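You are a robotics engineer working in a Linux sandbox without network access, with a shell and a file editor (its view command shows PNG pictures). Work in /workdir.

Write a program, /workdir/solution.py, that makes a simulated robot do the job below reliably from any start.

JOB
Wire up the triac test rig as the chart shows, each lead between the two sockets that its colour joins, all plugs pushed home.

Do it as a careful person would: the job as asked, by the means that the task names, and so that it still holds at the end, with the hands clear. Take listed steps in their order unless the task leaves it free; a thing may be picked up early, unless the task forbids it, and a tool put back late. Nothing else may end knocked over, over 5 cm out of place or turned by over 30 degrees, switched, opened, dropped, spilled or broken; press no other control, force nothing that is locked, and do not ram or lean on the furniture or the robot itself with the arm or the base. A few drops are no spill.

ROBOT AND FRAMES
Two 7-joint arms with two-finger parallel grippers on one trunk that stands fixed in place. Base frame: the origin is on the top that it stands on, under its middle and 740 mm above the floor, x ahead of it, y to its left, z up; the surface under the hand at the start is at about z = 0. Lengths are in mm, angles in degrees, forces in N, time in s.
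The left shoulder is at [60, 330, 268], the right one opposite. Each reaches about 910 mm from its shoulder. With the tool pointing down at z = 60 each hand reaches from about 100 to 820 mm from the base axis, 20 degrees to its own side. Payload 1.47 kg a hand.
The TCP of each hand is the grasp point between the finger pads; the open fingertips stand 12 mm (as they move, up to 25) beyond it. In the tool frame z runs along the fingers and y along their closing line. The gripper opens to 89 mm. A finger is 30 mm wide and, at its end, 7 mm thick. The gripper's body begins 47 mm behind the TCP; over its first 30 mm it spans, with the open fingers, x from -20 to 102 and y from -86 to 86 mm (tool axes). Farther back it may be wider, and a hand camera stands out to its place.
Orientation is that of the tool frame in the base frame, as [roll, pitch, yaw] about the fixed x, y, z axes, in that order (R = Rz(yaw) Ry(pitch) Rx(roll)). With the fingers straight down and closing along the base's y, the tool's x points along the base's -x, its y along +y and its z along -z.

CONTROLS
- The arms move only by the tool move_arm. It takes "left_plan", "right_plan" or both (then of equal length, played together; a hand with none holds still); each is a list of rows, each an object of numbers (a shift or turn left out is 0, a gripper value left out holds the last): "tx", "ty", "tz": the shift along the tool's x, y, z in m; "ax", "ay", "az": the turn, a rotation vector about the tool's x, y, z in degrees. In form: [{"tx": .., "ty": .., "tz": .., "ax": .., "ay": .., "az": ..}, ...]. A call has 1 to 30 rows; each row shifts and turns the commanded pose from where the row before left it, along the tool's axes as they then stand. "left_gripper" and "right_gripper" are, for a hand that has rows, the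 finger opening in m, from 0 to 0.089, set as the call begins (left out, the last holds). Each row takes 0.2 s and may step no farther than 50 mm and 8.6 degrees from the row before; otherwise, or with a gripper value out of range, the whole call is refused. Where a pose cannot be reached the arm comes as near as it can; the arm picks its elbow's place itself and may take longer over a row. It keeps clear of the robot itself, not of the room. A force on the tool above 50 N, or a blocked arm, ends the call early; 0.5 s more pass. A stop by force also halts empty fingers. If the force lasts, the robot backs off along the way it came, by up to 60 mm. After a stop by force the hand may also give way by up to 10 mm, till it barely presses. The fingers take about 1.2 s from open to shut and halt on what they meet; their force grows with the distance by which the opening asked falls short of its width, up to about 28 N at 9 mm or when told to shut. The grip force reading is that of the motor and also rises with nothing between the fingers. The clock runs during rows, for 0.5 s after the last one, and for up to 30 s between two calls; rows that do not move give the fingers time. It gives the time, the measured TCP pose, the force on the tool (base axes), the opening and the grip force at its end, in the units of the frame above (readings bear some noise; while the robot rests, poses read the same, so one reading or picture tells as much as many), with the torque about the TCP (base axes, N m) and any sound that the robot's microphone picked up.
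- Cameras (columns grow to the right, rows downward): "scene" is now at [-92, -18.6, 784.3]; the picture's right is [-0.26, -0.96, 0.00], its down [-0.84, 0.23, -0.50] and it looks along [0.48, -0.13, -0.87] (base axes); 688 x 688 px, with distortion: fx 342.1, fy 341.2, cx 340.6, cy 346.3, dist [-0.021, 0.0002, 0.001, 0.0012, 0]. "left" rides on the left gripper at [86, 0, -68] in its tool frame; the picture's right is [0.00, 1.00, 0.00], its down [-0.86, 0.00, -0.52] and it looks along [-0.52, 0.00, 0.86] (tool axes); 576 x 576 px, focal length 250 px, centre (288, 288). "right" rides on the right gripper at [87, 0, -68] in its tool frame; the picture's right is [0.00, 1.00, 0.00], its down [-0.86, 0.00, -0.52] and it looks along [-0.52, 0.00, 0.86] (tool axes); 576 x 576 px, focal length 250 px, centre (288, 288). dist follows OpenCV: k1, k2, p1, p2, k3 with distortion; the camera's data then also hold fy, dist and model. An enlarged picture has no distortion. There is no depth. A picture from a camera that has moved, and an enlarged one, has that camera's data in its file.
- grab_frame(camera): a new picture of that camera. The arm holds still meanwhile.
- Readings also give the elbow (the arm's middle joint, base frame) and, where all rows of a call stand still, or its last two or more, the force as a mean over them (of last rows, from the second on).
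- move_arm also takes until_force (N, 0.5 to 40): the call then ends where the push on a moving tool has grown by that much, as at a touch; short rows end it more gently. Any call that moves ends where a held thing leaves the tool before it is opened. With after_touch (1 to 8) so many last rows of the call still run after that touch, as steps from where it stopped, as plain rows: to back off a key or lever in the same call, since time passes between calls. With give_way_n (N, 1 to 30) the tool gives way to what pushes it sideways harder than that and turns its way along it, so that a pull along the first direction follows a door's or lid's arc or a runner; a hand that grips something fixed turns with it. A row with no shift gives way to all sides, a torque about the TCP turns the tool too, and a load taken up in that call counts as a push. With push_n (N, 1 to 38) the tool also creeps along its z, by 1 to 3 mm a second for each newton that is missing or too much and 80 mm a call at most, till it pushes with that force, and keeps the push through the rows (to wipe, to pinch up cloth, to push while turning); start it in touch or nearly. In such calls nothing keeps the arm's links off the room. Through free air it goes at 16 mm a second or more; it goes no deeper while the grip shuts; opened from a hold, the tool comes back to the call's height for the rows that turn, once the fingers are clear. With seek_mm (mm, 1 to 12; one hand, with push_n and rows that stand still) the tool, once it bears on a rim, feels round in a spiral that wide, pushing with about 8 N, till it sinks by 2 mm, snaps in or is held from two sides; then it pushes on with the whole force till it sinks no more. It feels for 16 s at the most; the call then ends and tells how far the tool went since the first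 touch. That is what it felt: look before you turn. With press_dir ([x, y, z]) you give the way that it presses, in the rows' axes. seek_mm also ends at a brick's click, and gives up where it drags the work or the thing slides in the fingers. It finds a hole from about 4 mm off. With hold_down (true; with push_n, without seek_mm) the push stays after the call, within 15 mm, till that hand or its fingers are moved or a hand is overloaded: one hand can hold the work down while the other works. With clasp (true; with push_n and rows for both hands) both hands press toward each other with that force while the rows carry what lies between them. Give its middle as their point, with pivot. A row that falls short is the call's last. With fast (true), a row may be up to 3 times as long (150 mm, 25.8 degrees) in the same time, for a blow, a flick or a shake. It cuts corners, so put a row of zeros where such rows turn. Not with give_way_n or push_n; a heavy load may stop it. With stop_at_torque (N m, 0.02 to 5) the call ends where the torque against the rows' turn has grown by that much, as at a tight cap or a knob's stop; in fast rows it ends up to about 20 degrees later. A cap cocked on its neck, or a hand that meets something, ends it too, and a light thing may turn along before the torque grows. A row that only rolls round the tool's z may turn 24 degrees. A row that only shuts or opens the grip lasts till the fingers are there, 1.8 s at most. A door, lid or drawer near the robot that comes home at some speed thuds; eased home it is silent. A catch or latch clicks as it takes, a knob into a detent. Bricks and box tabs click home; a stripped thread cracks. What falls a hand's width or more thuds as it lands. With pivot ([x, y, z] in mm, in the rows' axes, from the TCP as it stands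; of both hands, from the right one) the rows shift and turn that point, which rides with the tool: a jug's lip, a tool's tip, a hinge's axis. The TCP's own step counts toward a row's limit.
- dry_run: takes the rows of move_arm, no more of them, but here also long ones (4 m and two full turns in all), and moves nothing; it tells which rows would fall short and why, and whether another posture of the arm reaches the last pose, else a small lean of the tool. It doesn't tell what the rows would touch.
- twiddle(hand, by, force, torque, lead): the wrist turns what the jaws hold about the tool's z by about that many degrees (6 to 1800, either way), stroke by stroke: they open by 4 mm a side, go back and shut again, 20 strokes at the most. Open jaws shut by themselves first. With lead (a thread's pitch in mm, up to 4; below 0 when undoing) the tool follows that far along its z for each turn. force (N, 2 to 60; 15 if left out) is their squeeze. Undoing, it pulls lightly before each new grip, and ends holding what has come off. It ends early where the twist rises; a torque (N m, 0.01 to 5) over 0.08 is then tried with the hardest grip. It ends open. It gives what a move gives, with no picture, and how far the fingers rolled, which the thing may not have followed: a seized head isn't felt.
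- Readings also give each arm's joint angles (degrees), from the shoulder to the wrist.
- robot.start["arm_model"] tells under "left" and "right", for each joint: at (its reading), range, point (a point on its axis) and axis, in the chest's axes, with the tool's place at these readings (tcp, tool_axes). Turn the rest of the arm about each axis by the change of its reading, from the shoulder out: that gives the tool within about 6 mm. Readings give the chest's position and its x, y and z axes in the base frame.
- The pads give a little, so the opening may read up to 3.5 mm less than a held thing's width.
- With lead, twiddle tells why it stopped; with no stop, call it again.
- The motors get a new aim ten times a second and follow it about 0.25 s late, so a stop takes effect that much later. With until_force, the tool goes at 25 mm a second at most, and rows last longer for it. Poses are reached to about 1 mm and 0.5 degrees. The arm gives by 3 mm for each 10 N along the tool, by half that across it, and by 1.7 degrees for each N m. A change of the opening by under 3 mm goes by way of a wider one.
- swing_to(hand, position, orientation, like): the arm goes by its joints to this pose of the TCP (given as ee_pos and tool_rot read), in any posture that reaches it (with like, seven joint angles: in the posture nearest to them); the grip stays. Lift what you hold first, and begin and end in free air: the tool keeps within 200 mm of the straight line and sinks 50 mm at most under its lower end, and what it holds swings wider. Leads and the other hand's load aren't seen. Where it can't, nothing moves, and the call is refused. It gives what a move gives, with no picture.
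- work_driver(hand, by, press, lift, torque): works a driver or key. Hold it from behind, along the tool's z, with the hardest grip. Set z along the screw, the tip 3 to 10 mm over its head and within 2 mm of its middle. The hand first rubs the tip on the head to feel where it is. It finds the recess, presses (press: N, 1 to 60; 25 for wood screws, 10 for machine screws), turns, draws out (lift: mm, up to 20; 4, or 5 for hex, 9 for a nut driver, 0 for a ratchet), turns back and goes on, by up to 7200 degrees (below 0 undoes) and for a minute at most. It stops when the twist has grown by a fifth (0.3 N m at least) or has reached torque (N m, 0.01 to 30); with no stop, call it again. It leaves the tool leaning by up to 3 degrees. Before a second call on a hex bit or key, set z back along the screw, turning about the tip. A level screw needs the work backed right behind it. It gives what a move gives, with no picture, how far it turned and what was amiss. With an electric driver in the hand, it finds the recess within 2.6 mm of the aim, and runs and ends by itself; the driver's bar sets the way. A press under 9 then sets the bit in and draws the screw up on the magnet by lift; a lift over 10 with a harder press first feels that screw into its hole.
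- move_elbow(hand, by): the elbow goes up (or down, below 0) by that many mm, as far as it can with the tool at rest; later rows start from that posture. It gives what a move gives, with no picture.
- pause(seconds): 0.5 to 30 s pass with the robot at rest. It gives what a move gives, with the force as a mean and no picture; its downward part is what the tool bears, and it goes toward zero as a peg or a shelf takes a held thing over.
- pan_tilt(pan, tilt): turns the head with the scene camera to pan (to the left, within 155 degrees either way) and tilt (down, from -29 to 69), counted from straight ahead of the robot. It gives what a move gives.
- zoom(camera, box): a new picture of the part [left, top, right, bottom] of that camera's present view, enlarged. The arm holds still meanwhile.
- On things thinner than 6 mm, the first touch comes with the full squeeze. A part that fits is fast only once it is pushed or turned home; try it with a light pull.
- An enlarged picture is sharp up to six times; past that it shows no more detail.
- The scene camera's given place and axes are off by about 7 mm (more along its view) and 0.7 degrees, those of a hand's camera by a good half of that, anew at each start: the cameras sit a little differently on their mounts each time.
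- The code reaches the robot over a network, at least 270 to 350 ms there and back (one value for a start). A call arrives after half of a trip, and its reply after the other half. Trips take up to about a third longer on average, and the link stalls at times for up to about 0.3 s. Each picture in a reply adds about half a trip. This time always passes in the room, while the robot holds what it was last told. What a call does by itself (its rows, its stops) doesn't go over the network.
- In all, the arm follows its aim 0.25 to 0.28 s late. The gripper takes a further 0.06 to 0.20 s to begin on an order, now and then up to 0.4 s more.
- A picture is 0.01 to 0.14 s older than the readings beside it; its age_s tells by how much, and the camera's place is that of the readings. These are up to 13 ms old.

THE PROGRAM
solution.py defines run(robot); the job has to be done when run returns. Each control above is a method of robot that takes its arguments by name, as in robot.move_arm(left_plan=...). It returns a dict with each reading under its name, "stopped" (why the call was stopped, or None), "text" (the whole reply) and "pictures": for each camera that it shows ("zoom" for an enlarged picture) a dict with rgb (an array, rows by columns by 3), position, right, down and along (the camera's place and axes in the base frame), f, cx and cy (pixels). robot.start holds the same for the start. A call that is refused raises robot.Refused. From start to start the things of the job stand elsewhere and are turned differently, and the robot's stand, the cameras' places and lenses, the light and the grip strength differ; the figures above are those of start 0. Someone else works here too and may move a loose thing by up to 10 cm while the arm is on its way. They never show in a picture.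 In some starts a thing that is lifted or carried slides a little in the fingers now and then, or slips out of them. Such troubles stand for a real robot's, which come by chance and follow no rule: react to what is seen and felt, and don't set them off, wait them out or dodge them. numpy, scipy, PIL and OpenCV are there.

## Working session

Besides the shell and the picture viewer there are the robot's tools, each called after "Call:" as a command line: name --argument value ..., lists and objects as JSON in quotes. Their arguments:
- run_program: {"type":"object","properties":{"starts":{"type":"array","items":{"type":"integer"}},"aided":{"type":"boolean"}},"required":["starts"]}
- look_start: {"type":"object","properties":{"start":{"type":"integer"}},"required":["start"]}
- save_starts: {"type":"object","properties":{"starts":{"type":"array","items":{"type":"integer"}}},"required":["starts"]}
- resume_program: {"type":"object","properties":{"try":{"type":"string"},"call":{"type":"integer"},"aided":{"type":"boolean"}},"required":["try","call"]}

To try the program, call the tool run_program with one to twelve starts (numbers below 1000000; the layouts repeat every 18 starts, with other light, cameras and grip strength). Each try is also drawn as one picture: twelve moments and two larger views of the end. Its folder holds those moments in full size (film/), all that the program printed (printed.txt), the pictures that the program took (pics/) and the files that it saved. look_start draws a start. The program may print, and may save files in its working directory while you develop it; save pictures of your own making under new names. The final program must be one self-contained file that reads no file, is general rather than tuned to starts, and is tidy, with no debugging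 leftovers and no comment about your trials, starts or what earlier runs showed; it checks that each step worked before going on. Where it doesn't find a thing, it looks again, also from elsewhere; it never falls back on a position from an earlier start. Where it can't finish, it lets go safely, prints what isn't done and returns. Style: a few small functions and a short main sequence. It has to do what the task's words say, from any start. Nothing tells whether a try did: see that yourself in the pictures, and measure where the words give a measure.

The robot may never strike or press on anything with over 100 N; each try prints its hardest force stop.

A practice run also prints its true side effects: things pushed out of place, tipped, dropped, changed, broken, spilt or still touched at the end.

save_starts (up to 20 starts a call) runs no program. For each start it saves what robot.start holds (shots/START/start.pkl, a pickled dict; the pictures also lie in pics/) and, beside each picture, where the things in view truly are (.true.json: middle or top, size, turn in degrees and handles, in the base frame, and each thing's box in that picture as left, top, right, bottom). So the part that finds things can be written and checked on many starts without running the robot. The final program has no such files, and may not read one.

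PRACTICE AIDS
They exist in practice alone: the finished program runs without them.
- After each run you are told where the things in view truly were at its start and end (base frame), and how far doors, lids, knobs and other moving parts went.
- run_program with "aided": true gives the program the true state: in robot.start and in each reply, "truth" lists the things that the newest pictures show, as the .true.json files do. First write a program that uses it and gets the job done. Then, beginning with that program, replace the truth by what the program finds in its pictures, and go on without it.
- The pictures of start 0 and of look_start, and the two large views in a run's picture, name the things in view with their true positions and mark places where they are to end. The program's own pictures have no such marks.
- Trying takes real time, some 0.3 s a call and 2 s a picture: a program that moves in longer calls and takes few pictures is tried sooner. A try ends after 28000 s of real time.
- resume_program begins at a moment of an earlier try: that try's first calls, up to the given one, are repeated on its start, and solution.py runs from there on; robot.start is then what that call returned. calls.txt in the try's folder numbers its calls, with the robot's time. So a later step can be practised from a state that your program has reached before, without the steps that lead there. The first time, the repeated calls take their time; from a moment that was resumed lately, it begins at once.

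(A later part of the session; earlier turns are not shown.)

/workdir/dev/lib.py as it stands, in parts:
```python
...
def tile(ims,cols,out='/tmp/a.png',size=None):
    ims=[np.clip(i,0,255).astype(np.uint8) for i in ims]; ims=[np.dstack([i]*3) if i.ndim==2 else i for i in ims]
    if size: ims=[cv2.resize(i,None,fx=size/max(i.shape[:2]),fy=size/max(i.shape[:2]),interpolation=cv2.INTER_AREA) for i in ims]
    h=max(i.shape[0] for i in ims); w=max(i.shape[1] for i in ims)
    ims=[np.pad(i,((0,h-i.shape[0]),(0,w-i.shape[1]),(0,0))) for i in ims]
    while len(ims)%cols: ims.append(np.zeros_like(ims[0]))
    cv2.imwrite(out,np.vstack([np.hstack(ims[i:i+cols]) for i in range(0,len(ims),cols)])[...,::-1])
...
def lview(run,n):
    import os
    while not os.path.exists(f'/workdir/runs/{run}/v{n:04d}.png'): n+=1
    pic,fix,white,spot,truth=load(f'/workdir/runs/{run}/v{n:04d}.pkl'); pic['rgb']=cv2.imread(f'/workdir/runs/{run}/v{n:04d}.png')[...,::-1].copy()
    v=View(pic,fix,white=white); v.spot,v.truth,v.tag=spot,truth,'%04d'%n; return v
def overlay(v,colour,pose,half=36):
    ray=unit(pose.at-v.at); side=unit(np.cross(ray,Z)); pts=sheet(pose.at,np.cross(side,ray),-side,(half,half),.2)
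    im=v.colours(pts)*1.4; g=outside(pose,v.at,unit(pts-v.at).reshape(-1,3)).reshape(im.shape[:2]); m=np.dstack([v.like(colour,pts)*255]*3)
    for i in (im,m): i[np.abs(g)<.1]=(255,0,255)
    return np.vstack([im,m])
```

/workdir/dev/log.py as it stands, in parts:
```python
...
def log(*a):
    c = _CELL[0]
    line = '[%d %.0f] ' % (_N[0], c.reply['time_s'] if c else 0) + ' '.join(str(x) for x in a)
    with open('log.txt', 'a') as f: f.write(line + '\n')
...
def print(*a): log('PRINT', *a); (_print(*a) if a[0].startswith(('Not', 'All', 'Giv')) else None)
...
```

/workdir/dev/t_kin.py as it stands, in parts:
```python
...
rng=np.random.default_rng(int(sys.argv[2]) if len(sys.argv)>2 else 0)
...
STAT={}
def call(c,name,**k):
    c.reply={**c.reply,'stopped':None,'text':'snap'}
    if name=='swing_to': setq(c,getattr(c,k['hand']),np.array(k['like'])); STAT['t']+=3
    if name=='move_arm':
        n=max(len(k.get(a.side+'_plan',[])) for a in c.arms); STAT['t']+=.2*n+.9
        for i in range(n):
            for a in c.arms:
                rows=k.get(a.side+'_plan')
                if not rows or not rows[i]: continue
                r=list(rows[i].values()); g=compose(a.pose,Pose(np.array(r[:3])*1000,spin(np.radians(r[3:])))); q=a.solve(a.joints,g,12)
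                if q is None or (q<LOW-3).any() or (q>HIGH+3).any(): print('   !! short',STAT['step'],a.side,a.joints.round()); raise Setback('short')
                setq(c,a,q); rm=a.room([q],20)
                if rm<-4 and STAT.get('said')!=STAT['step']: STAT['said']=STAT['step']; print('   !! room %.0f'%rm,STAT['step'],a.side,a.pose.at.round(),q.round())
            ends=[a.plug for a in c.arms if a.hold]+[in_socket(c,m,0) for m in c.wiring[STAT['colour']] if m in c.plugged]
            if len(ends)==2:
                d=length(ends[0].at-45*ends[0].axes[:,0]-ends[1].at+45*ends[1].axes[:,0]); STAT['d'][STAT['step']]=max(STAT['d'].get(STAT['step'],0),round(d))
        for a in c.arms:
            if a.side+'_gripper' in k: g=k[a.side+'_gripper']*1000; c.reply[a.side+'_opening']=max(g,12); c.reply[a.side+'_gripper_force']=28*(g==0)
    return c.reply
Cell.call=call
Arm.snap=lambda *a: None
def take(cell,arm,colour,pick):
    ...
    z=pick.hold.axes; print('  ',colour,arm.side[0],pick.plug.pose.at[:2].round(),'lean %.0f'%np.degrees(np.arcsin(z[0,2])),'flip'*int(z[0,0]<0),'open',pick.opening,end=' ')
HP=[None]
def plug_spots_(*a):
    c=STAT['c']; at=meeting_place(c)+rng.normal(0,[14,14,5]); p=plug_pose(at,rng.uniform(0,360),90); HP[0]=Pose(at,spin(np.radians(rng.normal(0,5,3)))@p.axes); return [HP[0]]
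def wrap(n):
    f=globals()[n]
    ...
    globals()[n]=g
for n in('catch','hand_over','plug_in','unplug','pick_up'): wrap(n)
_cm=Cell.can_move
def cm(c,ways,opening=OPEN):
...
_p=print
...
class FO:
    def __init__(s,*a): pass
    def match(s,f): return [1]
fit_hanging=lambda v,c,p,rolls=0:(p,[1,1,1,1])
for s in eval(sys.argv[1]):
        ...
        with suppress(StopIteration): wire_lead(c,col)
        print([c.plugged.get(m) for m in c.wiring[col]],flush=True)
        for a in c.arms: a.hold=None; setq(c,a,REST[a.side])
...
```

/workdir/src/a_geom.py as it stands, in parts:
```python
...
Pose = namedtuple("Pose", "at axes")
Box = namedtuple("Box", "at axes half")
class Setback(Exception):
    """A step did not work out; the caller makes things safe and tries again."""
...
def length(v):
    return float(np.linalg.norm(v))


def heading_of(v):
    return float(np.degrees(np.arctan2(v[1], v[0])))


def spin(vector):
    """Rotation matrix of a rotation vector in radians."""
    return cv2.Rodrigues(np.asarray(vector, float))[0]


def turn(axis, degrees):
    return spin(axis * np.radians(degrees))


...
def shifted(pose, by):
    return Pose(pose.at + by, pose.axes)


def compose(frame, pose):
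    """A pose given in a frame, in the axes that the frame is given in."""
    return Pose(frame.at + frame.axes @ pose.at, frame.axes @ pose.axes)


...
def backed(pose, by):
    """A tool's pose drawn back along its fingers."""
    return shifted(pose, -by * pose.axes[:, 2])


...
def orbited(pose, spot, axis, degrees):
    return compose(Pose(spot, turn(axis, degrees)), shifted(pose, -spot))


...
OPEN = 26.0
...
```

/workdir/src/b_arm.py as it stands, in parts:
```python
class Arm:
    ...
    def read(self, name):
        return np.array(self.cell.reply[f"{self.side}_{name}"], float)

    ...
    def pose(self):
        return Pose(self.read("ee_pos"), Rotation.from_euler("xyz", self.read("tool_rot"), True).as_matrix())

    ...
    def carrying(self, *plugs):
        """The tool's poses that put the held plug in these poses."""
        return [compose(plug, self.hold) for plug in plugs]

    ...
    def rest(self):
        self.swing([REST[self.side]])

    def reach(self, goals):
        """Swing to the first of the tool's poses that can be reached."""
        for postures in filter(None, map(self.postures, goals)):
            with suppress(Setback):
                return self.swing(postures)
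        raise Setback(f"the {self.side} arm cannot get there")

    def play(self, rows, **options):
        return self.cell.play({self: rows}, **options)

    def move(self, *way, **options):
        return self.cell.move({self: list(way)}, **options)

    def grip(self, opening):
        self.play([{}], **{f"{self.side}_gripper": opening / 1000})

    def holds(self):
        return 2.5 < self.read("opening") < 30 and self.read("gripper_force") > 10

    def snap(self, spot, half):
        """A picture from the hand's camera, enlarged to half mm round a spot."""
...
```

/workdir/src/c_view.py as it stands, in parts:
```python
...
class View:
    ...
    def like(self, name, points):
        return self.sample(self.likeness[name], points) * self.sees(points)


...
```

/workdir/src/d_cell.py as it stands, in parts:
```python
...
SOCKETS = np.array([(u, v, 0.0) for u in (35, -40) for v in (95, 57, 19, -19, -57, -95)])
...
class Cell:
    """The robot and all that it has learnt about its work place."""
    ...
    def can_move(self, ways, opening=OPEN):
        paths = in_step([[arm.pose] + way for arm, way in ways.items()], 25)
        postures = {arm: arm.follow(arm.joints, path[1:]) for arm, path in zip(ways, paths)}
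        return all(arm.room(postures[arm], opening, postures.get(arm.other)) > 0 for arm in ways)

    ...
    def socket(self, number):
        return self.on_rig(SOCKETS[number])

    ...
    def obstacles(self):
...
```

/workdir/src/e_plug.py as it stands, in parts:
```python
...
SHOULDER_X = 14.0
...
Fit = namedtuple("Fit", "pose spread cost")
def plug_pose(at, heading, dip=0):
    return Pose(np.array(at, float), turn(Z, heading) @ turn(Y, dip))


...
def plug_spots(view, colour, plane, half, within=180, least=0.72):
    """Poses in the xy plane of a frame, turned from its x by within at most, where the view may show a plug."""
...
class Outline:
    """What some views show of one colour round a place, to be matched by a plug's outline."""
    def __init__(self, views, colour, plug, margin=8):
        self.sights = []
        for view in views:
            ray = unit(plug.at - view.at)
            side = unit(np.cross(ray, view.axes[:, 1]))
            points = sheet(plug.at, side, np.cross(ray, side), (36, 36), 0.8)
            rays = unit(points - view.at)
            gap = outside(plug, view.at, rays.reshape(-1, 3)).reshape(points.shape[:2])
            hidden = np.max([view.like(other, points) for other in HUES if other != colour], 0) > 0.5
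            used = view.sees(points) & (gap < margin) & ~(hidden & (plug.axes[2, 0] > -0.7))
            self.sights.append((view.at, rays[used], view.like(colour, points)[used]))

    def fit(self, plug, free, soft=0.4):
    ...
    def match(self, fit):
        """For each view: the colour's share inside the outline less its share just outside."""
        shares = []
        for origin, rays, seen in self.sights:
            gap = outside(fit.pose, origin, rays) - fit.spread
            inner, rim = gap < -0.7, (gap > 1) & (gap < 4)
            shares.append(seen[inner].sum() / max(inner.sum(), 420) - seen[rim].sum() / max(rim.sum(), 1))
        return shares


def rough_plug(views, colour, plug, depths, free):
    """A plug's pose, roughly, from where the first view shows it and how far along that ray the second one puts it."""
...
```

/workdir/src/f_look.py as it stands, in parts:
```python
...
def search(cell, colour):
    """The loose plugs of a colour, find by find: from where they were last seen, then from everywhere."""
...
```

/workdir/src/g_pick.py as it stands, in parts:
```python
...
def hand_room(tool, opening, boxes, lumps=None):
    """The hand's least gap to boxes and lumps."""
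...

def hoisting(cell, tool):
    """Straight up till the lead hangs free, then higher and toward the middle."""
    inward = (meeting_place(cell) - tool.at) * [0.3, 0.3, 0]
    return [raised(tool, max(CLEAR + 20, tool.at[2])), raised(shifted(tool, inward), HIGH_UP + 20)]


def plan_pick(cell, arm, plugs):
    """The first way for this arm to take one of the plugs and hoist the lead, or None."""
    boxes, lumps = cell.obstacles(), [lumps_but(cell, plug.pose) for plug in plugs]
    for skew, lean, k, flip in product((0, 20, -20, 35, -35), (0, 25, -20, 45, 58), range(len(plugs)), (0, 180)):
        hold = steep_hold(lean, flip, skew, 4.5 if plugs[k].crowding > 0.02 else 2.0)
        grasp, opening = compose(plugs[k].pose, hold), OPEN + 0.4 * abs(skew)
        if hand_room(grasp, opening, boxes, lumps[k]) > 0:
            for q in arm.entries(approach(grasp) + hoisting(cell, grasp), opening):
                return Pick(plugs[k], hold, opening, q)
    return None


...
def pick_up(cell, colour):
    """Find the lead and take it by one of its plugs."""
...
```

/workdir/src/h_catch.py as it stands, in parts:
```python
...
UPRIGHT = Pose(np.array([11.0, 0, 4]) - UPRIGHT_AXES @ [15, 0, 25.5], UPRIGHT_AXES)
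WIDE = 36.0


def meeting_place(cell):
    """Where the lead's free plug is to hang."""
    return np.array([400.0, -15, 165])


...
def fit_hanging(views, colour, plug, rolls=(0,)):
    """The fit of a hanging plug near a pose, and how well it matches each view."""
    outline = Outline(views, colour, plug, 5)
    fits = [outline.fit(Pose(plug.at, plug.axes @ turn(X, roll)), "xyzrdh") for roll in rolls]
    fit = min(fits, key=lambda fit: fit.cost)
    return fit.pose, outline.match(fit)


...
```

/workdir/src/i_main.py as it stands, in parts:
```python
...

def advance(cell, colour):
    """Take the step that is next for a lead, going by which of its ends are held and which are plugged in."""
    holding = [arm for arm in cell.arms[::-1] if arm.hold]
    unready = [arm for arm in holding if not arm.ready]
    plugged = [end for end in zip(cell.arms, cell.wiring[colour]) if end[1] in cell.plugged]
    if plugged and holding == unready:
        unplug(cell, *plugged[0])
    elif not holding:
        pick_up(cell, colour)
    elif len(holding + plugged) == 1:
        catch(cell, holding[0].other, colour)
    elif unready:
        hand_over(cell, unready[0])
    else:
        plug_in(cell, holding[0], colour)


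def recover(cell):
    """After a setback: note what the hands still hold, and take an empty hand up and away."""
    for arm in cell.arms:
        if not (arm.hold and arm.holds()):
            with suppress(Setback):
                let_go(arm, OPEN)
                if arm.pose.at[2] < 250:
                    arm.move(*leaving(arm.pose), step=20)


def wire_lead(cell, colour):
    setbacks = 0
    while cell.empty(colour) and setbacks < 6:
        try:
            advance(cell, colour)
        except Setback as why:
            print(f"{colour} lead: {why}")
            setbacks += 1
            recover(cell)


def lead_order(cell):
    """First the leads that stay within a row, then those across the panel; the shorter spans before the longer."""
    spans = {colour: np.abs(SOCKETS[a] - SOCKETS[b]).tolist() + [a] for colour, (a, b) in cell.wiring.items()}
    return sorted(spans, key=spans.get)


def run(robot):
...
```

View /tmp/a.png

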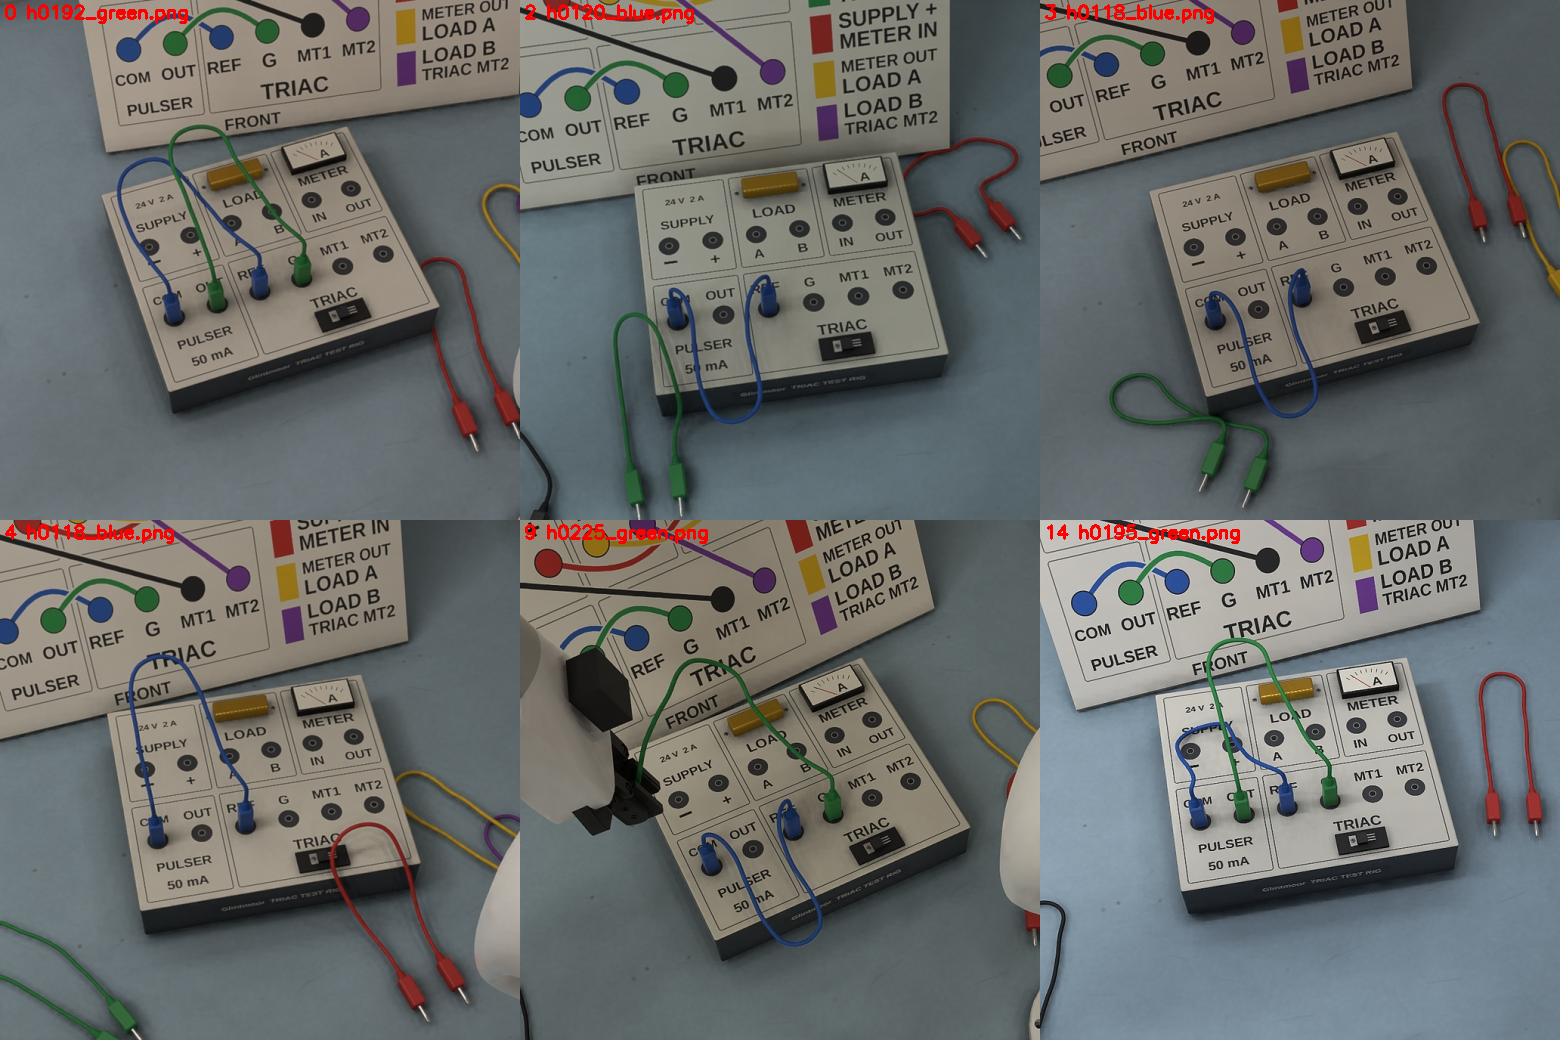

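```bash
cd /workdir && cat > dev/t_h2.py <<'E'
exec(open('/workdir/dev/lib.py').read())
import re
ims=[]
for k in (0,2,3,4,9,14):
    run=f'017_start{k}'; L=open(f'/workdir/runs/{run}/log.txt').read().split('\n'); seen=set()
    for i,l in enumerate(L):
        if 'LEAD' in l: colour=l.split()[3]
        if 'CATCH' in l: side=l.split()[-1]
        m=re.search(r"hanging \S+ \[(.*?)\] h(\d+) .*?\[('.*?')\]",l)
        if not m: continue
        tags=eval('['+m[3]+']')
        if len(tags)!=3 or (colour,side,m[2][:2]) in seen: continue
        seen.add((colour,side,m[2][:2]))
        V=[lview(run,int(t)) for t in tags]; out=75 if side=='left' else 285
        hints=plug_spots(V[0],colour,plug_pose(meeting_place(None),out,90),110,40,.55)[:3]
        ps=[rough_plug(V,colour,h,range(-90,90,3),'xyzdh') for h in hints]
        p=max(ps,key=lambda p:min(Outline(V,colour,p).match(Fit(p,0,0))))
        p,sh=fit_hanging(V,colour,p,(0,30,-30))
        d=p.axes[:,0]@turn(Z,out)
        cl=[]
        for r in range(0,360,90):
            s=Pose(p.at,p.axes@turn(X,r))
            if s.axes[:,2]@turn(Z,out)@X>0.3:
                cl.append((round(heading_of(s.axes[:,2])%360),round(hand_room(compose(s,UPRIGHT),36,[Box(p.at-10*p.axes[:,0]*[1,1,0]+150*Z,np.eye(3),np.array([2,2,90]))]))))
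        print(k,colour,side,tags[0],p.at.round(),'toward %.0f side %.0f'%tuple(np.degrees(np.arcsin(d[:2]))),np.round(sh,2).tolist(),cl)
        if min(sh)<.78 and len(ims)<15: ims+=[overlay(v,colour,p) for v in V]
tile(ims,9,size=340)
E
python dev/t_h2.py
```

```text
0 blue right 0063 [386. -16. 165.] toward -3 side -1 [0.96, 0.96, 0.87] [(234, 11), (324, 14)]
0 blue left 0083 [416. -31. 166.] toward -3 side -11 [0.96, 0.96, 0.96] [(51, 13), (141, 28)]
0 green right 0137 [386. -16. 164.] toward -4 side -1 [0.96, 0.95, 0.64] [(321, 14), (231, 11)]
0 green left 0157 [419. -20. 166.] toward -0 side -11 [0.96, 0.96, 0.96] [(51, 8), (140, 26)]
2 blue right 0067 [402. -18. 165.] toward 0 side 3 [0.95, 0.96, 0.92] [(279, 9)]
2 blue left 0087 [400. -29. 165.] toward -12 side -10 [0.96, 0.94, 0.97] [(116, 32), (26, 17)]
2 green right 0141 [379. -16. 169.] toward 27 side 2 [0.97, 0.97, 0.76] [(290, -12)]
2 green left 0161 [445. -40. 161.] toward 15 side 9 [0.97, 0.97, 0.98] [(115, -15), (24, 15)]
2 green right 0191 [386.  -3. 210.] toward -48 side 17 [0.66, 0.92, 0.12] [(345, 18), (240, 39)]
3 blue right 0063 [399. -18. 160.] toward -1 side 2 [0.95, 0.96, 0.88] [(265, 11), (355, 5)]
3 blue left 0083 [398. -25. 167.] toward -23 side -15 [0.95, 0.8, 0.96] [(21, 12), (112, 37)]
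3 green right 0139 [436.   1. 187.] toward 48 side -17 [0.86, 0.97, 0.79] [(285, -12)]
4 blue right 0063 [382. -18. 166.] toward -4 side -1 [0.95, 0.96, 0.93] [(323, 14), (233, 12)]
4 blue left 0083 [419. -27. 166.] toward -2 side -11 [0.96, 0.96, 0.97] [(47, 10), (136, 27)]
4 green left 0140 [403. -17. 152.] toward -2 side 2 [0.95, 0.96, 0.97] [(17, 13), (107, 10)]
4 green right 0160 [414.  -3. 173.] toward -34 side -10 [0.83, 0.76, 0.71] [(301, 40)]
4 green right 0175 [414.  -3. 173.] toward -34 side -10 [0.84, 0.77, 0.7] [(300, 40)]
9 blue right 0106 [399. -21. 161.] toward -1 side 2 [0.97, 0.96, 0.96] [(266, 11), (356, 5)]
9 blue left 0126 [399. -17. 167.] toward -21 side -13 [0.93, 0.91, 0.96] [(19, 13), (109, 36)]
9 green right 0181 [386. -13. 158.] toward -3 side -1 [0.89, 0.95, 0.7] [(322, 13), (232, 11)]
9 green left 0201 [418. -32. 170.] toward -8 side -24 [0.97, 0.96, 0.97] [(58, 13)]
14 blue right 0064 [389. -18. 162.] toward -7 side -7 [0.96, 0.96, 0.97] [(244, 14), (334, 25)]
14 blue left 0084 [406. -28. 170.] toward -23 side -12 [0.94, 0.88, 0.96] [(94, 35), (6, 10)]
14 green right 0140 [386. -15. 163.] toward -3 side -1 [0.96, 0.95, 0.72] [(238, 11), (328, 13)]
14 green left 0160 [418. -30. 163.] toward -2 side -11 [0.96, 0.96, 0.96] [(49, 11), (139, 28)]
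```

View /tmp/a.png

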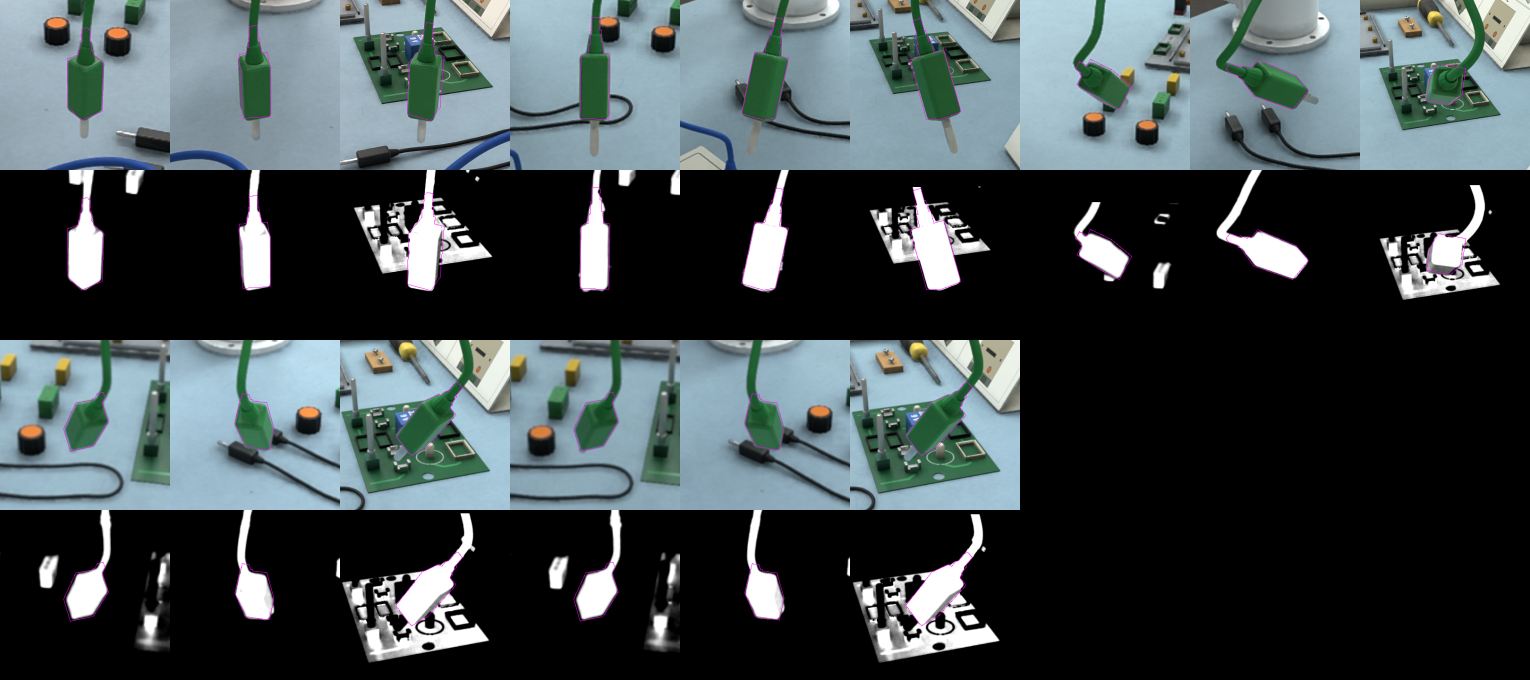

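```bash
cd /workdir
python - <<'E'
import re
p='/workdir/src/h_catch.py'; s=open(p).read()
a=s.index('def meeting_place'); 
s=s[:a]+'''MEETING = np.array([400.0, -15, 190])  # where the lead's free plug is to hang


def on_own_side(arm, spot, out, up, lean=0):
    """The held plug's pose, out from a spot toward the arm's side and up, pointing that way; the tool leans out."""
    dip = np.degrees(np.arcsin(arm.hold.axes[0, 2])) + lean
    return plug_pose(spot + turn(Z, arm.outward) @ [out, 0, up], arm.outward, dip)


def hanger(arm):
    """The held plug's pose in which the other plug hangs at the meeting place."""
    at, axes = on_own_side(arm, MEETING, 58, 294, 6)
    return Pose(at + 52 * axes[2, 0] * Z, axes)


def hang(arm):
    """Hoist the lead, slowly while it may be caught somewhere, and bring it to the meeting place."""
    if length((arm.plug.at - MEETING)[:2]) < 70 and arm.plug.at[2] > hanger(arm).at[2] - 10:
        return
    arm.other.rest()
    clear, high = hoisting(arm.pose)
    if not arm.move(clear, until_force=20):
        raise Setback("the lead is caught")
    arm.move(high)
    arm.reach(arm.carrying(*[orbited(hanger(arm), MEETING, Z, angle) for angle in (0, 30, -30)]))


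def facing(spot, heading, back):
    """The tool's pose, some way back from holding a plug that hangs at a spot."""
    return backed(compose(plug_pose(spot, heading, 90), UPRIGHT), back)


def look_from(cell, arm, spot, headings, back, half):
    for heading in headings:
        goal = facing(spot, arm.outward + heading, back)
        if cell.can_move({arm: [goal]}, WIDE):
            arm.move(goal)
            return arm.snap(spot, half)
    raise Setback("the hand cannot get round the hanging plug")


def fit_hanging(views, colour, plug, rolls=(0,)):
    """The fit of a hanging plug near a pose, and how well it matches each view."""
    outline = Outline(views, colour, plug, 5)
    fits = [outline.fit(Pose(plug.at, plug.axes @ turn(X, roll)), "xyzrdh") for roll in rolls]
    fit = min(fits, key=lambda fit: fit.cost)
    return fit.pose, outline.match(fit)


def see_hanging(cell, arm, colour):
    """The pose of the hanging plug, and the three views that tell it."""
    arm.reach([facing(MEETING, arm.outward, 160)])
    views = [arm.snap(MEETING, 115)]
    hints = plug_spots(views[0], colour, plug_pose(MEETING, arm.outward, 90), 110, 60, 0.5)[:4]
    if not hints:
        raise Setback("no plug is seen hanging")
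    views.append(look_from(cell, arm, hints[0].at, (32, 22, 14), 130, 85))
    plugs = [rough_plug(views, colour, hint, range(-90, 90, 3), "xyzdh") for hint in hints]
    plug = max(plugs, key=lambda plug: min(Outline(views, colour, plug).match(Fit(plug, 0, 0))))
    views.append(look_from(cell, arm, plug.at, (-32, -22, -14), 90, 50))
    return fit_hanging(views, colour, plug, (0, 30, -30))[0], views


def free_sides(arm, plug):
    """The hanging plug's pose for each side by which the hand can take it clear of the cable, the best first."""
    cable = Box(plug.at - plug.axes[:, 0] * [10, 10, 0] + 150 * Z, np.eye(3), np.array([2, 2, 90]))
    sides = [Pose(plug.at, plug.axes @ turn(X, roll)) for roll in range(0, 360, 90)]
    rated = [(hand_room(compose(side, UPRIGHT), WIDE, [cable]), side.axes[:, 2] @ turn(Z, arm.outward) @ X, side)
             for side in sides]
    rated.sort(key=lambda item: -min(item[0], 20) - 20 * item[1])
    return [side for room, toward, side in rated if room > 6 and toward > 0.35]


def closing_in(arm, plug):
    grasp = compose(plug, UPRIGHT)
    return [facing(plug.at, arm.outward, 100), backed(grasp, 80), grasp]


def plan_catch(cell, arm, plug):
    """By how much the other hand has to turn the hanging plug, and the side to take it by then."""
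    for angle in (0, 45, -45, 90, -90, 135, -135):
        holder = [orbited(arm.other.pose, MEETING, Z, angle * part) for part in (0.5, 1, 1)]
        for side in free_sides(arm, orbited(plug, MEETING, Z, angle)):
            if cell.can_move({arm: closing_in(arm, side), arm.other: holder}, WIDE):
                return angle, side
    raise Setback("the plug hangs turned out of the hand's reach")


def turn_hanging(arm, angle):
    """Stand back while the other hand turns the lead."""
    arm.move(facing(MEETING, arm.outward, 160))
    arm.other.move(*[orbited(arm.other.pose, MEETING, Z, angle * part) for part in (0.5, 1)])


def close_on(arm, colour, plug):
    """With the fingers round the plug: see how it hangs between them now, and grip it."""
    view = arm.snap(plug.at, 30)
    view.on_hand = False
    outline = Outline([view], colour, plug, 6)
    fit = outline.fit(plug, "xyz")
    along, across, back = (fit.pose.at - plug.at) @ plug.axes
    if outline.match(fit)[0] < 0.6 or max(abs(along), abs(across)) > 7 or abs(back) > 12:
        raise Setback("the plug is not between the fingers")
    arm.move(shifted(arm.pose, plug.axes @ [along, across, 0]))
    arm.grip(0)
    if not arm.holds() or not 10.5 < arm.read("opening") < 13:
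        raise Setback("the plug does not sit square in the fingers")
    arm.hold, arm.ready = shifted(UPRIGHT, -back * Z), True


def catch(cell, arm, colour):
    """Take the plug that hangs from the other hand, square on two of its sides."""
    hang(arm.other)
    arm.grip(WIDE)
    for _ in range(3):
        plug, views = see_hanging(cell, arm, colour)
        angle, plug = plan_catch(cell, arm, plug)
        if angle:
            turn_hanging(arm, angle)
            continue
        arm.move(*closing_in(arm, plug)[:2])
        plug, shares = fit_hanging(views + [arm.snap(plug.at, 45)], colour, plug)
        if sorted(shares)[1] > 0.7 and shares[-1] > 0.6:
            grasp = compose(plug, UPRIGHT)
            arm.move(backed(grasp, 25), grasp, step=20)
            return close_on(arm, colour, plug)
    raise Setback("the plug is not seen to hang still within reach")


def let_go(cell, arms, opening):
    cell.play({arm: [{}] for arm in arms}, **{f"{arm.side}_gripper": opening / 1000 for arm in arms})
    for arm in arms:
        arm.hold, arm.ready = None, False


def hand_over(cell, arm):
    """With both plugs held: let this arm's plug down while the other goes up, and leave it hanging."""
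    other = arm.other
    for out, lean in product((0, 25), (30, 16, 45)):
        down = [on_own_side(arm, MEETING, aside + out, up, lean) for aside, up in ((130, 150), (70, 65 + out))]
        ways = {arm: arm.carrying(*down), other: other.carrying(on_own_side(other, MEETING, 70, 130, 15), hanger(other))}
        if cell.can_move(ways):
            cell.move(ways, step=25)
            let_go(cell, [arm], WIDE)
            return arm.move(backed(arm.pose, 90), step=20)
    raise Setback("the hands find no way to change places")


# ---------------------------------------------------------------- plugging in

SLANTS = (0, -10, 10, -20, 20, -30, 30)
NARROW = 24.0


def in_socket(cell, number, heading):
    return compose(cell.rig, plug_pose(SOCKETS[number] + SHOULDER_X * Z, heading, 90))


def leaving(tool):
    return [backed(tool, 40), shifted(backed(tool, 90), 80 * Z)]


def seats(cell, arm, number):
    """The poses of a plug in a socket that leave the arm's hand room, the straightest first."""
    plugs = [in_socket(cell, number, (90 + slant) * -arm.mirror[1]) for slant in SLANTS]
    return [plug for plug in plugs if hand_room(compose(plug, UPRIGHT), NARROW, cell.obstacles()) > 0]


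def lowering(cell, seat, bow):
    """A plug's way to just over its socket. Its tail leans to the front at first, so that the slack falls there."""
    back, left, _ = cell.rig.axes.T
    return [shifted(orbited(seat, seat.at, left, -bow * part), up * Z - 50 * part * back)
            for part, up in ((1, 150), (1, 100), (0.3, 50), (0, 26))]


def go_over_sockets(cell, colour):
    """Bring both plugs over their sockets; gives each tool's pose with its plug home."""
    choices = [seats(cell, arm, number) for arm, number in zip(cell.arms, cell.wiring[colour])]
    for bow, *pair in product((50, 30, 0), *choices):
        ways = {arm: arm.carrying(*lowering(cell, seat, bow), seat) for arm, seat in zip(cell.arms, pair)}
        if cell.can_move({arm: way + leaving(way[-1]) for arm, way in ways.items()}, NARROW):
            cell.move({arm: way[:-1] for arm, way in ways.items()}, step=25)
            return [way[-1] for way in ways.values()]
    raise Setback("the hands find no way to the sockets")


def push_home(cell, arm, home):
    """Lower the pin into the socket, feeling round if it meets the rim, and push; tells whether it snapped home."""
    down = (-Z @ home.axes).tolist()
    arm.move(shifted(home, 21 * Z))
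    arm.move(shifted(home, -2 * Z), step=4, until_force=3)
    heard = cell.reply["text"]
    if arm.pose.at[2] - home.at[2] > 12:
        arm.play([{}] * 2, push_n=9, seek_mm=7, press_dir=down)
        heard += cell.reply["text"]
    for _ in range(3):
        if not arm.holds() or arm.pose.at[2] - home.at[2] > 12:
            return False
        arm.play([{}] * 8, push_n=22, give_way_n=2, press_dir=down)
        heard += cell.reply["text"]
        if "snap" in heard:
            return True
    return False


def draw_out(arm):
    arm.move(shifted(arm.pose, 26 * Z), step=4, give_way_n=2, until_force=30)


def plug_in(cell, colour):
    """Push both plugs home; the hands let go only when both are."""
    homes = go_over_sockets(cell, colour)
    for arm, home in zip(cell.arms, homes):
        if not push_home(cell, arm, home):
            arm.ready = False
            for hand in cell.arms:
                draw_out(hand)
            cell.move({hand: [shifted(hand.pose, 90 * Z)] for hand in cell.arms})
            raise Setback("a plug does not go home")
    cell.plugged.update({number: arm.plug for arm, number in zip(cell.arms, cell.wiring[colour])})
    let_go(cell, cell.arms, NARROW)
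    cell.move({arm: leaving(arm.pose) for arm in cell.arms}, step=20, until_force=6)
    for arm in cell.arms:
        arm.rest()
'''
s=s.replace('WIDE = 36.0\n\n\nMEETING','WIDE = 36.0\nMEETING')
open(p,'w').write(s)
p='/workdir/src/g_pick.py'; s=open(p).read()
s=s.replace('def hoisting(cell, tool)','def hoisting(tool)').replace('meeting_place(cell)','MEETING').replace('hoisting(cell, grasp)','hoisting(grasp)')
open(p,'w').write(s)
p='/workdir/src/e_plug.py'; s=open(p).read()
s=s.replace("self.sights.append((view.at, rays[used], view.like(colour, points)[used]))","self.sights.append((view.at, rays[used], view.like(colour, points)[used]))\n            self.areas.append(0.85 * (gap < 0).sum())")
s=s.replace("self.sights = []\n","self.sights, self.areas = [], []\n")
s=s.replace("for origin, rays, seen in self.sights:\n            gap","for (origin, rays, seen), area in zip(self.sights, self.areas):\n            gap").replace("max(inner.sum(), 420)","max(inner.sum(), area, 1)")
open(p,'w').write(s)
p='/workdir/src/i_main.py'; s=open(p).read()
a=s.index('def advance'); b=s.index('def wire_lead')
s=s[:a]+'''def advance(cell, colour):
    """Take the step that is next for a lead, going by how its ends are held."""
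    holding = [arm for arm in cell.arms if arm.hold]
    unready = [arm for arm in holding if not arm.ready]
    if not holding:
        pick_up(cell, colour)
    elif len(holding) == 1:
        catch(cell, holding[0].other, colour)
    elif unready:
        hand_over(cell, unready[0])
    else:
        plug_in(cell, colour)


def recover(cell):
    """After a setback: note what the hands still hold, and take an empty hand back."""
    for arm in cell.arms:
        if not (arm.hold and arm.holds()):
            with suppress(Setback):
                let_go(cell, [arm], WIDE if arm.other.hold else OPEN)
                if arm.pose.at[2] < 280:
                    arm.move(*leaving(arm.pose), step=20)


'''+s[b:]
a=s.index('def lead_order'); b=s.index('def run')
s=s[:a]+'''def lead_order(cell):
    """From the front row to the back row and from left to right, since each lead's slack is laid to the front."""
    return sorted(cell.wiring, key=lambda colour: (sum(n < 6 for n in cell.wiring[colour]), cell.wiring[colour]))


'''+s[b:]
open(p,'w').write(s)
p='/workdir/dev/t_kin.py'; s=open(p).read()
s=s.replace("meeting_place(c)","MEETING").replace(",'unplug'","")
s=s.replace("spin(np.radians(rng.normal(0,5,3)))","spin(np.radians(rng.normal(0,TILT,3)))").replace("HP=[None]","HP=[None]; import os; TILT=float(os.environ.get('TILT',12)); KEEP=[None]")
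s=s.replace("def plug_spots_(*a):\n","def plug_spots_(*a):\n    if KEEP[0] is not None: HP[0]=orbited(HP[0],MEETING,Z,KEEP[0]); KEEP[0]=None; return [HP[0]]\n")
s=s.replace("_cm=Cell.can_move","_th=turn_hanging\ndef turn_hanging(arm,angle): KEEP[0]=angle; _p('turn',angle,end=' '); _th(arm,angle)\n_lo=lowering\ndef lowering(c,s,b): STAT['bow']=b; return _lo(c,s,b)\n_cm=Cell.can_move")
s=s.replace("    def match(s,f): return [1]","    def match(s,f): return [1]\n    def fit(s,p,f): return Fit(p,0,0)")
s=s.replace("Arm.snap=lambda *a: None","class NV: pass\nArm.snap=lambda *a: NV()")
s=s.replace("print([c.plugged.get(m) for m in c.wiring[col]],flush=True)","print([m in c.plugged and round(heading_of(c.plugged[m].axes[:,2]@c.rig.axes)%360) for m in c.wiring[col]],'bow',STAT.get('bow'),flush=True)")
s=s.replace("+[in_socket(c,m,0) for m in c.wiring[STAT['colour']] if m in c.plugged]","")
open(p,'w').write(s)
E
time python dev/t_kin.py "[0,2]" 0
```

```text
0
   blue l [209.  19.] lean 0  open 26.0 turn -45 [90, 280] bow 0
   green l [313.  49.] lean 0  open 26.0 [90, 270] bow 0
   black not in the stored views
   purple r [ 256. -476.] lean 25  open 26.0 [70, 300] bow 30
   red r [ 199. -314.] lean 25 flip open 26.0 [80, 270] bow 30
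   yellow r [ 261. -430.] lean 25  open 26.0 [80, 270] bow 30
   t 445 {'hand_over': 227, 'plug_in': 237}
2
   blue l [305. 130.] lean 0  open 26.0 [90, 300] bow 30
   green l [206.  23.] lean 0  open 26.0 turn -45 turn 90 [90, 270] bow 0
   black l [183. 141.] lean 25  open 26.0 [90, 270] bow 0
   purple r [ 274. -421.] lean 23  open 34.0 purple lead: the hands find no way to change places
purple lead: the hands find no way to change places
[False, False] bow 0
   red not in the stored views
   yellow r [ 213. -380.] lean 25  open 26.0 turn -45 [90, 290] bow 30
   t 407 {'hand_over': 219, 'plug_in': 231}
real	1m47.937s
user	1m49.127s
sys	0m0.777s
```

```bash
cd /workdir && timeout 100 python dev/t_kin.py "[2]" 0 v 2>&1 | cut -c1-190 | awk '{k=$2 $3 $6 $9 $10; if (c[k]++<3) print}' | head -60
```

```text
2
   blue l [305. 130.] lean 0  open 26.0 turn -45       no plug_in right 8 31 room -15 obst ball 7 [-153. -435.  464.   62.] -7 other 52 [ 17. -67.  33. 168.  56.  37.  83.]
      no plug_in right 8 31 room -11 obst ball 7 [-145. -431.  474.   62.] -3 other 54 [ 16. -64.  30. 165.  51.  41.  78.]
      no plug_in right 8 31 room -18 obst ball 7 [-160. -438.  454.   62.] -10 other 50 [ 19. -69.  37. 170.  61.  32.  89.]
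      no plug_in right 8 31 room -6 obst ball 7 [-135. -426.  486.   62.] 2 other 55 [ 15. -60.  29. 161.  46.  45.  74.]
      no plug_in right 8 31 limit [ 13. -67.  35. 165.  58.  37.  94.]
      no plug_in right 8 31 limit [ 14. -70.  38. 167.  62.  33.  99.]
      no plug_in right 8 31 limit [ 13. -67.  35. 165.  58.  37.  94.]
      no plug_in right 8 31 limit [ 14. -70.  38. 167.  62.  33.  99.]
      no plug_in right 8 31 limit [ 13. -67.  35. 165.  58.  37.  94.]
      no plug_in right 8 31 limit [ 14. -70.  38. 167.  62.  33.  99.]
      no plug_in left 14 31 limit [ 70. -26.  11. 171.  66. -20.  64.]
      no plug_in left 14 31 limit [ 70. -26.  11. 171.  66. -20.  64.]
      no plug_in left 14 31 limit [ 70. -26.  11. 171.  66. -20.  64.]
      no plug_in left 13 31 limit [ 12. -62.  78. 160. 172.   6.  25.]
      no plug_in left 13 31 limit [ 12. -62.  78. 160. 172.   6.  25.]
      no plug_in left 13 31 limit [ 12. -62.  78. 160. 172.   6.  25.]
      no plug_in left 9 31 limit [  3. -56.  74. 156. 171.   8.  25.]
      no plug_in left 9 31 limit [  3. -56.  74. 156. 171.   8.  25.]
      no plug_in left 9 31 limit [  3. -56.  74. 156. 171.   8.  25.]
      no plug_in right 9 29 limit [ 11. -70.  37. 166.  60.  42. 108.]
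      no plug_in right 9 29 limit [ 11. -70.  37. 166.  60.  42. 108.]
      no plug_in right 9 29 limit [ 11. -70.  37. 166.  60.  42. 108.]
[90, 270] bow 0
   green l [206.  23.] lean 0  open 26.0       no plug_in right 8 31 room -13 obst ball 7 [-180. -433.  431.   62.] -5 other 53 [ 14. -74.  30. 170.  56.  44.  79.]
      no plug_in right 8 31 limit [  9. -70.  29. 165.  54.  46.  84.]
      no plug_in right 8 31 limit [ 10. -73.  32. 168.  58.  43.  90.]
      no plug_in right 8 31 limit [ 11. -76.  35. 170.  62.  40.  96.]
      no plug_in right 8 31 limit [  9. -70.  29. 165.  54.  46.  84.]
      no plug_in right 8 31 limit [ 10. -73.  32. 168.  58.  43.  90.]
      no plug_in right 8 31 limit [ 11. -76.  35. 170.  62.  40.  96.]
      no plug_in right 8 31 limit [  9. -70.  29. 165.  54.  46.  84.]
      no plug_in right 8 31 limit [ 10. -73.  32. 168.  58.  43.  90.]
      no plug_in right 8 31 limit [ 11. -76.  35. 170.  62.  40.  96.]
      no plug_in left 24 31 room -2 obst ball 47 [316.  -4.  88.   7.] -2 other 51 [137. -28. -97. 146.  22.  21.  86.]
      no plug_in left 24 31 room -2 obst ball 47 [316.  -4.  88.   7.] -2 other 49 [137. -28. -97. 146.  22.  21.  86.]
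      no plug_in left 14 31 limit [  2. -66.  89. 154. 169.   7.  35.]
      no plug_in left 14 31 limit [  2. -66.  89. 154. 169.   7.  35.]
      no plug_in left 14 31 limit [  2. -66.  89. 154. 169.   7.  35.]
      no plug_in right 10 29 limit [  9. -69.  25. 168.  56.  54.  81.]
      no plug_in right 10 29 limit [ 10. -75.  28. 171.  59.  51.  89.]
      no plug_in right 9 29 limit [  7. -72.  29. 166.  57.  52.  96.]
      no plug_in right 9 29 limit [  8. -76.  33. 169.  60.  49. 104.]
      no plug_in right 10 29 limit [  9. -69.  25. 168.  56.  54.  81.]
      no plug_in right 10 29 limit [ 10. -75.  28. 171.  59.  51.  89.]
      no plug_in right 9 29 limit [  7. -72.  29. 166.  57.  52.  96.]
      no plug_in right 9 29 limit [  8. -76.  33. 169.  60.  49. 104.]
      no plug_in right 10 29 limit [  9. -69.  25. 168.  56.  54.  81.]
      no plug_in right 10 29 limit [ 10. -75.  28. 171.  59.  51.  89.]
      no plug_in right 9 29 limit [  7. -72.  29. 166.  57.  52.  96.]
      no plug_in right 9 29 limit [  8. -76.  33. 169.  60.  49. 104.]
      no plug_in left 22 29 room -2 obst ball 47 [316.  -4.  88.   7.] -2 other 57 [ 36.   4.   5. 141.  63.  39.  57.]
      no plug_in left 22 29 room -2 obst ball 60 [334.  -4.  88.   7.] -2 other 57 [-22.  -6.  80. 149. 109.  14.  64.]
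      no plug_in left 22 29 room -2 obst ball 60 [334.  -4.  88.   7.] -2 other 60 [-22.  -6.  80. 149. 109.  14.  64.]
      no plug_in left 22 29 room -2 obst ball 60 [334.  -4.  88.   7.] -2 other 54 [-22.  -6.  80. 149. 109.  14.  64.]
[90, 270] bow 0
   black l [183. 141.] lean 25  open 26.0 turn -45       no plug_in left 10 31 limit [ 23. -19.  31. 172.   6. -32. 131.]
      no plug_in left 9 30 limit [ 23. -19.  31. 171.   6. -32. 131.]
      no plug_in left 10 31 limit [ 23. -19.  31. 172.   6. -32. 131.]
      no plug_in left 9 30 limit [ 23. -19.  31. 171.   6. -32. 131.]
```

```bash
cd /workdir && python - <<'E'
p='/workdir/src/h_catch.py'; s=open(p).read()
s=s.replace("SLANTS = (0, -10, 10, -20, 20, -30, 30)","SLANTS = (10, 0, 20, -10, 30, -20)")
s=s.replace("Its tail leans to the front at first","Its tail leans to the back at first")
s=s.replace("orbited(seat, seat.at, left, -bow * part), up * Z - 50 * part * back)","orbited(seat, seat.at, left, bow * part), up * Z + 10 * part * back)")
s=s.replace("((1, 150), (1, 100), (0.3, 50), (0, 26))","((1, 160), (1, 115), (0.3, 60), (0, 26))")
open(p,'w').write(s)
p='/workdir/src/i_main.py'; s=open(p).read()
s=s.replace("From the front row to the back row and from left to right, since each lead's slack is laid to the front.","From the back row to the front row, since each lead's slack is laid to the back.")
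s=s.replace("(sum(n < 6 for n in cell.wiring[colour]), cell.wiring[colour])","sum(cell.wiring[colour]) + 9 * sum(n > 5 for n in cell.wiring[colour])")
open(p,'w').write(s)
E
timeout 200 python dev/t_kin.py "[2]" 0 v 2>&1 | cut -c1-190 | awk '{k=$2 $3 $6 $9 $10; if (c[k]++<2 || $1!="no") print}' | head -50
```

```text
2
   red not in the stored views
   yellow r [ 213. -380.] lean 25  open 26.0       no hand_over right 4 11 room -2 obst ball 7 [  69. -422.  562.   62.] 6 other 140 [ 25. -13. -11. 109.  24.  85.  87.]
      no plug_in right 9 29 room -1 obst ball 7 [ 149. -421.  549.   62.] 7 other 71 [-23.   7.  25. 116.  34.  92. 105.]
      no plug_in right 9 29 room -9 obst ball 7 [ 171. -429.  538.   62.] -1 other 73 [-22.  12.  24. 112.  34.  96.  98.]
[100, 240] bow 50
   black l [183. 141.] lean 25  open 26.0 [100, 260] bow 50
   purple r [ 274. -421.] lean 23  open 34.0       no hand_over right 1 11 room -1 obst ball 7 [  70. -421.  562.   62.] 7 other 107 [ 32. -17.  -5. 102.  10.  83.  85.]
      no hand_over right 2 11 room -3 obst ball 7 [  66. -423.  562.   62.] 5 other 102 [ 32. -17.  -5. 105.   7.  81.  85.]
      no hand_over right 1 12 room -4 obst ball 7 [  67. -424.  561.   62.] 4 other 110 [ 32. -17.  -6. 102.  13.  83.  84.]
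purple lead: the hands find no way to change places
purple lead: the hands find no way to change places
[False, False] bow 50
   blue l [305. 130.] lean 0  open 26.0 [100, 260] bow 50
   green l [206.  23.] lean 0  open 26.0 [100, 260] bow 50
   t 376 {'hand_over': 229, 'plug_in': 238}
```

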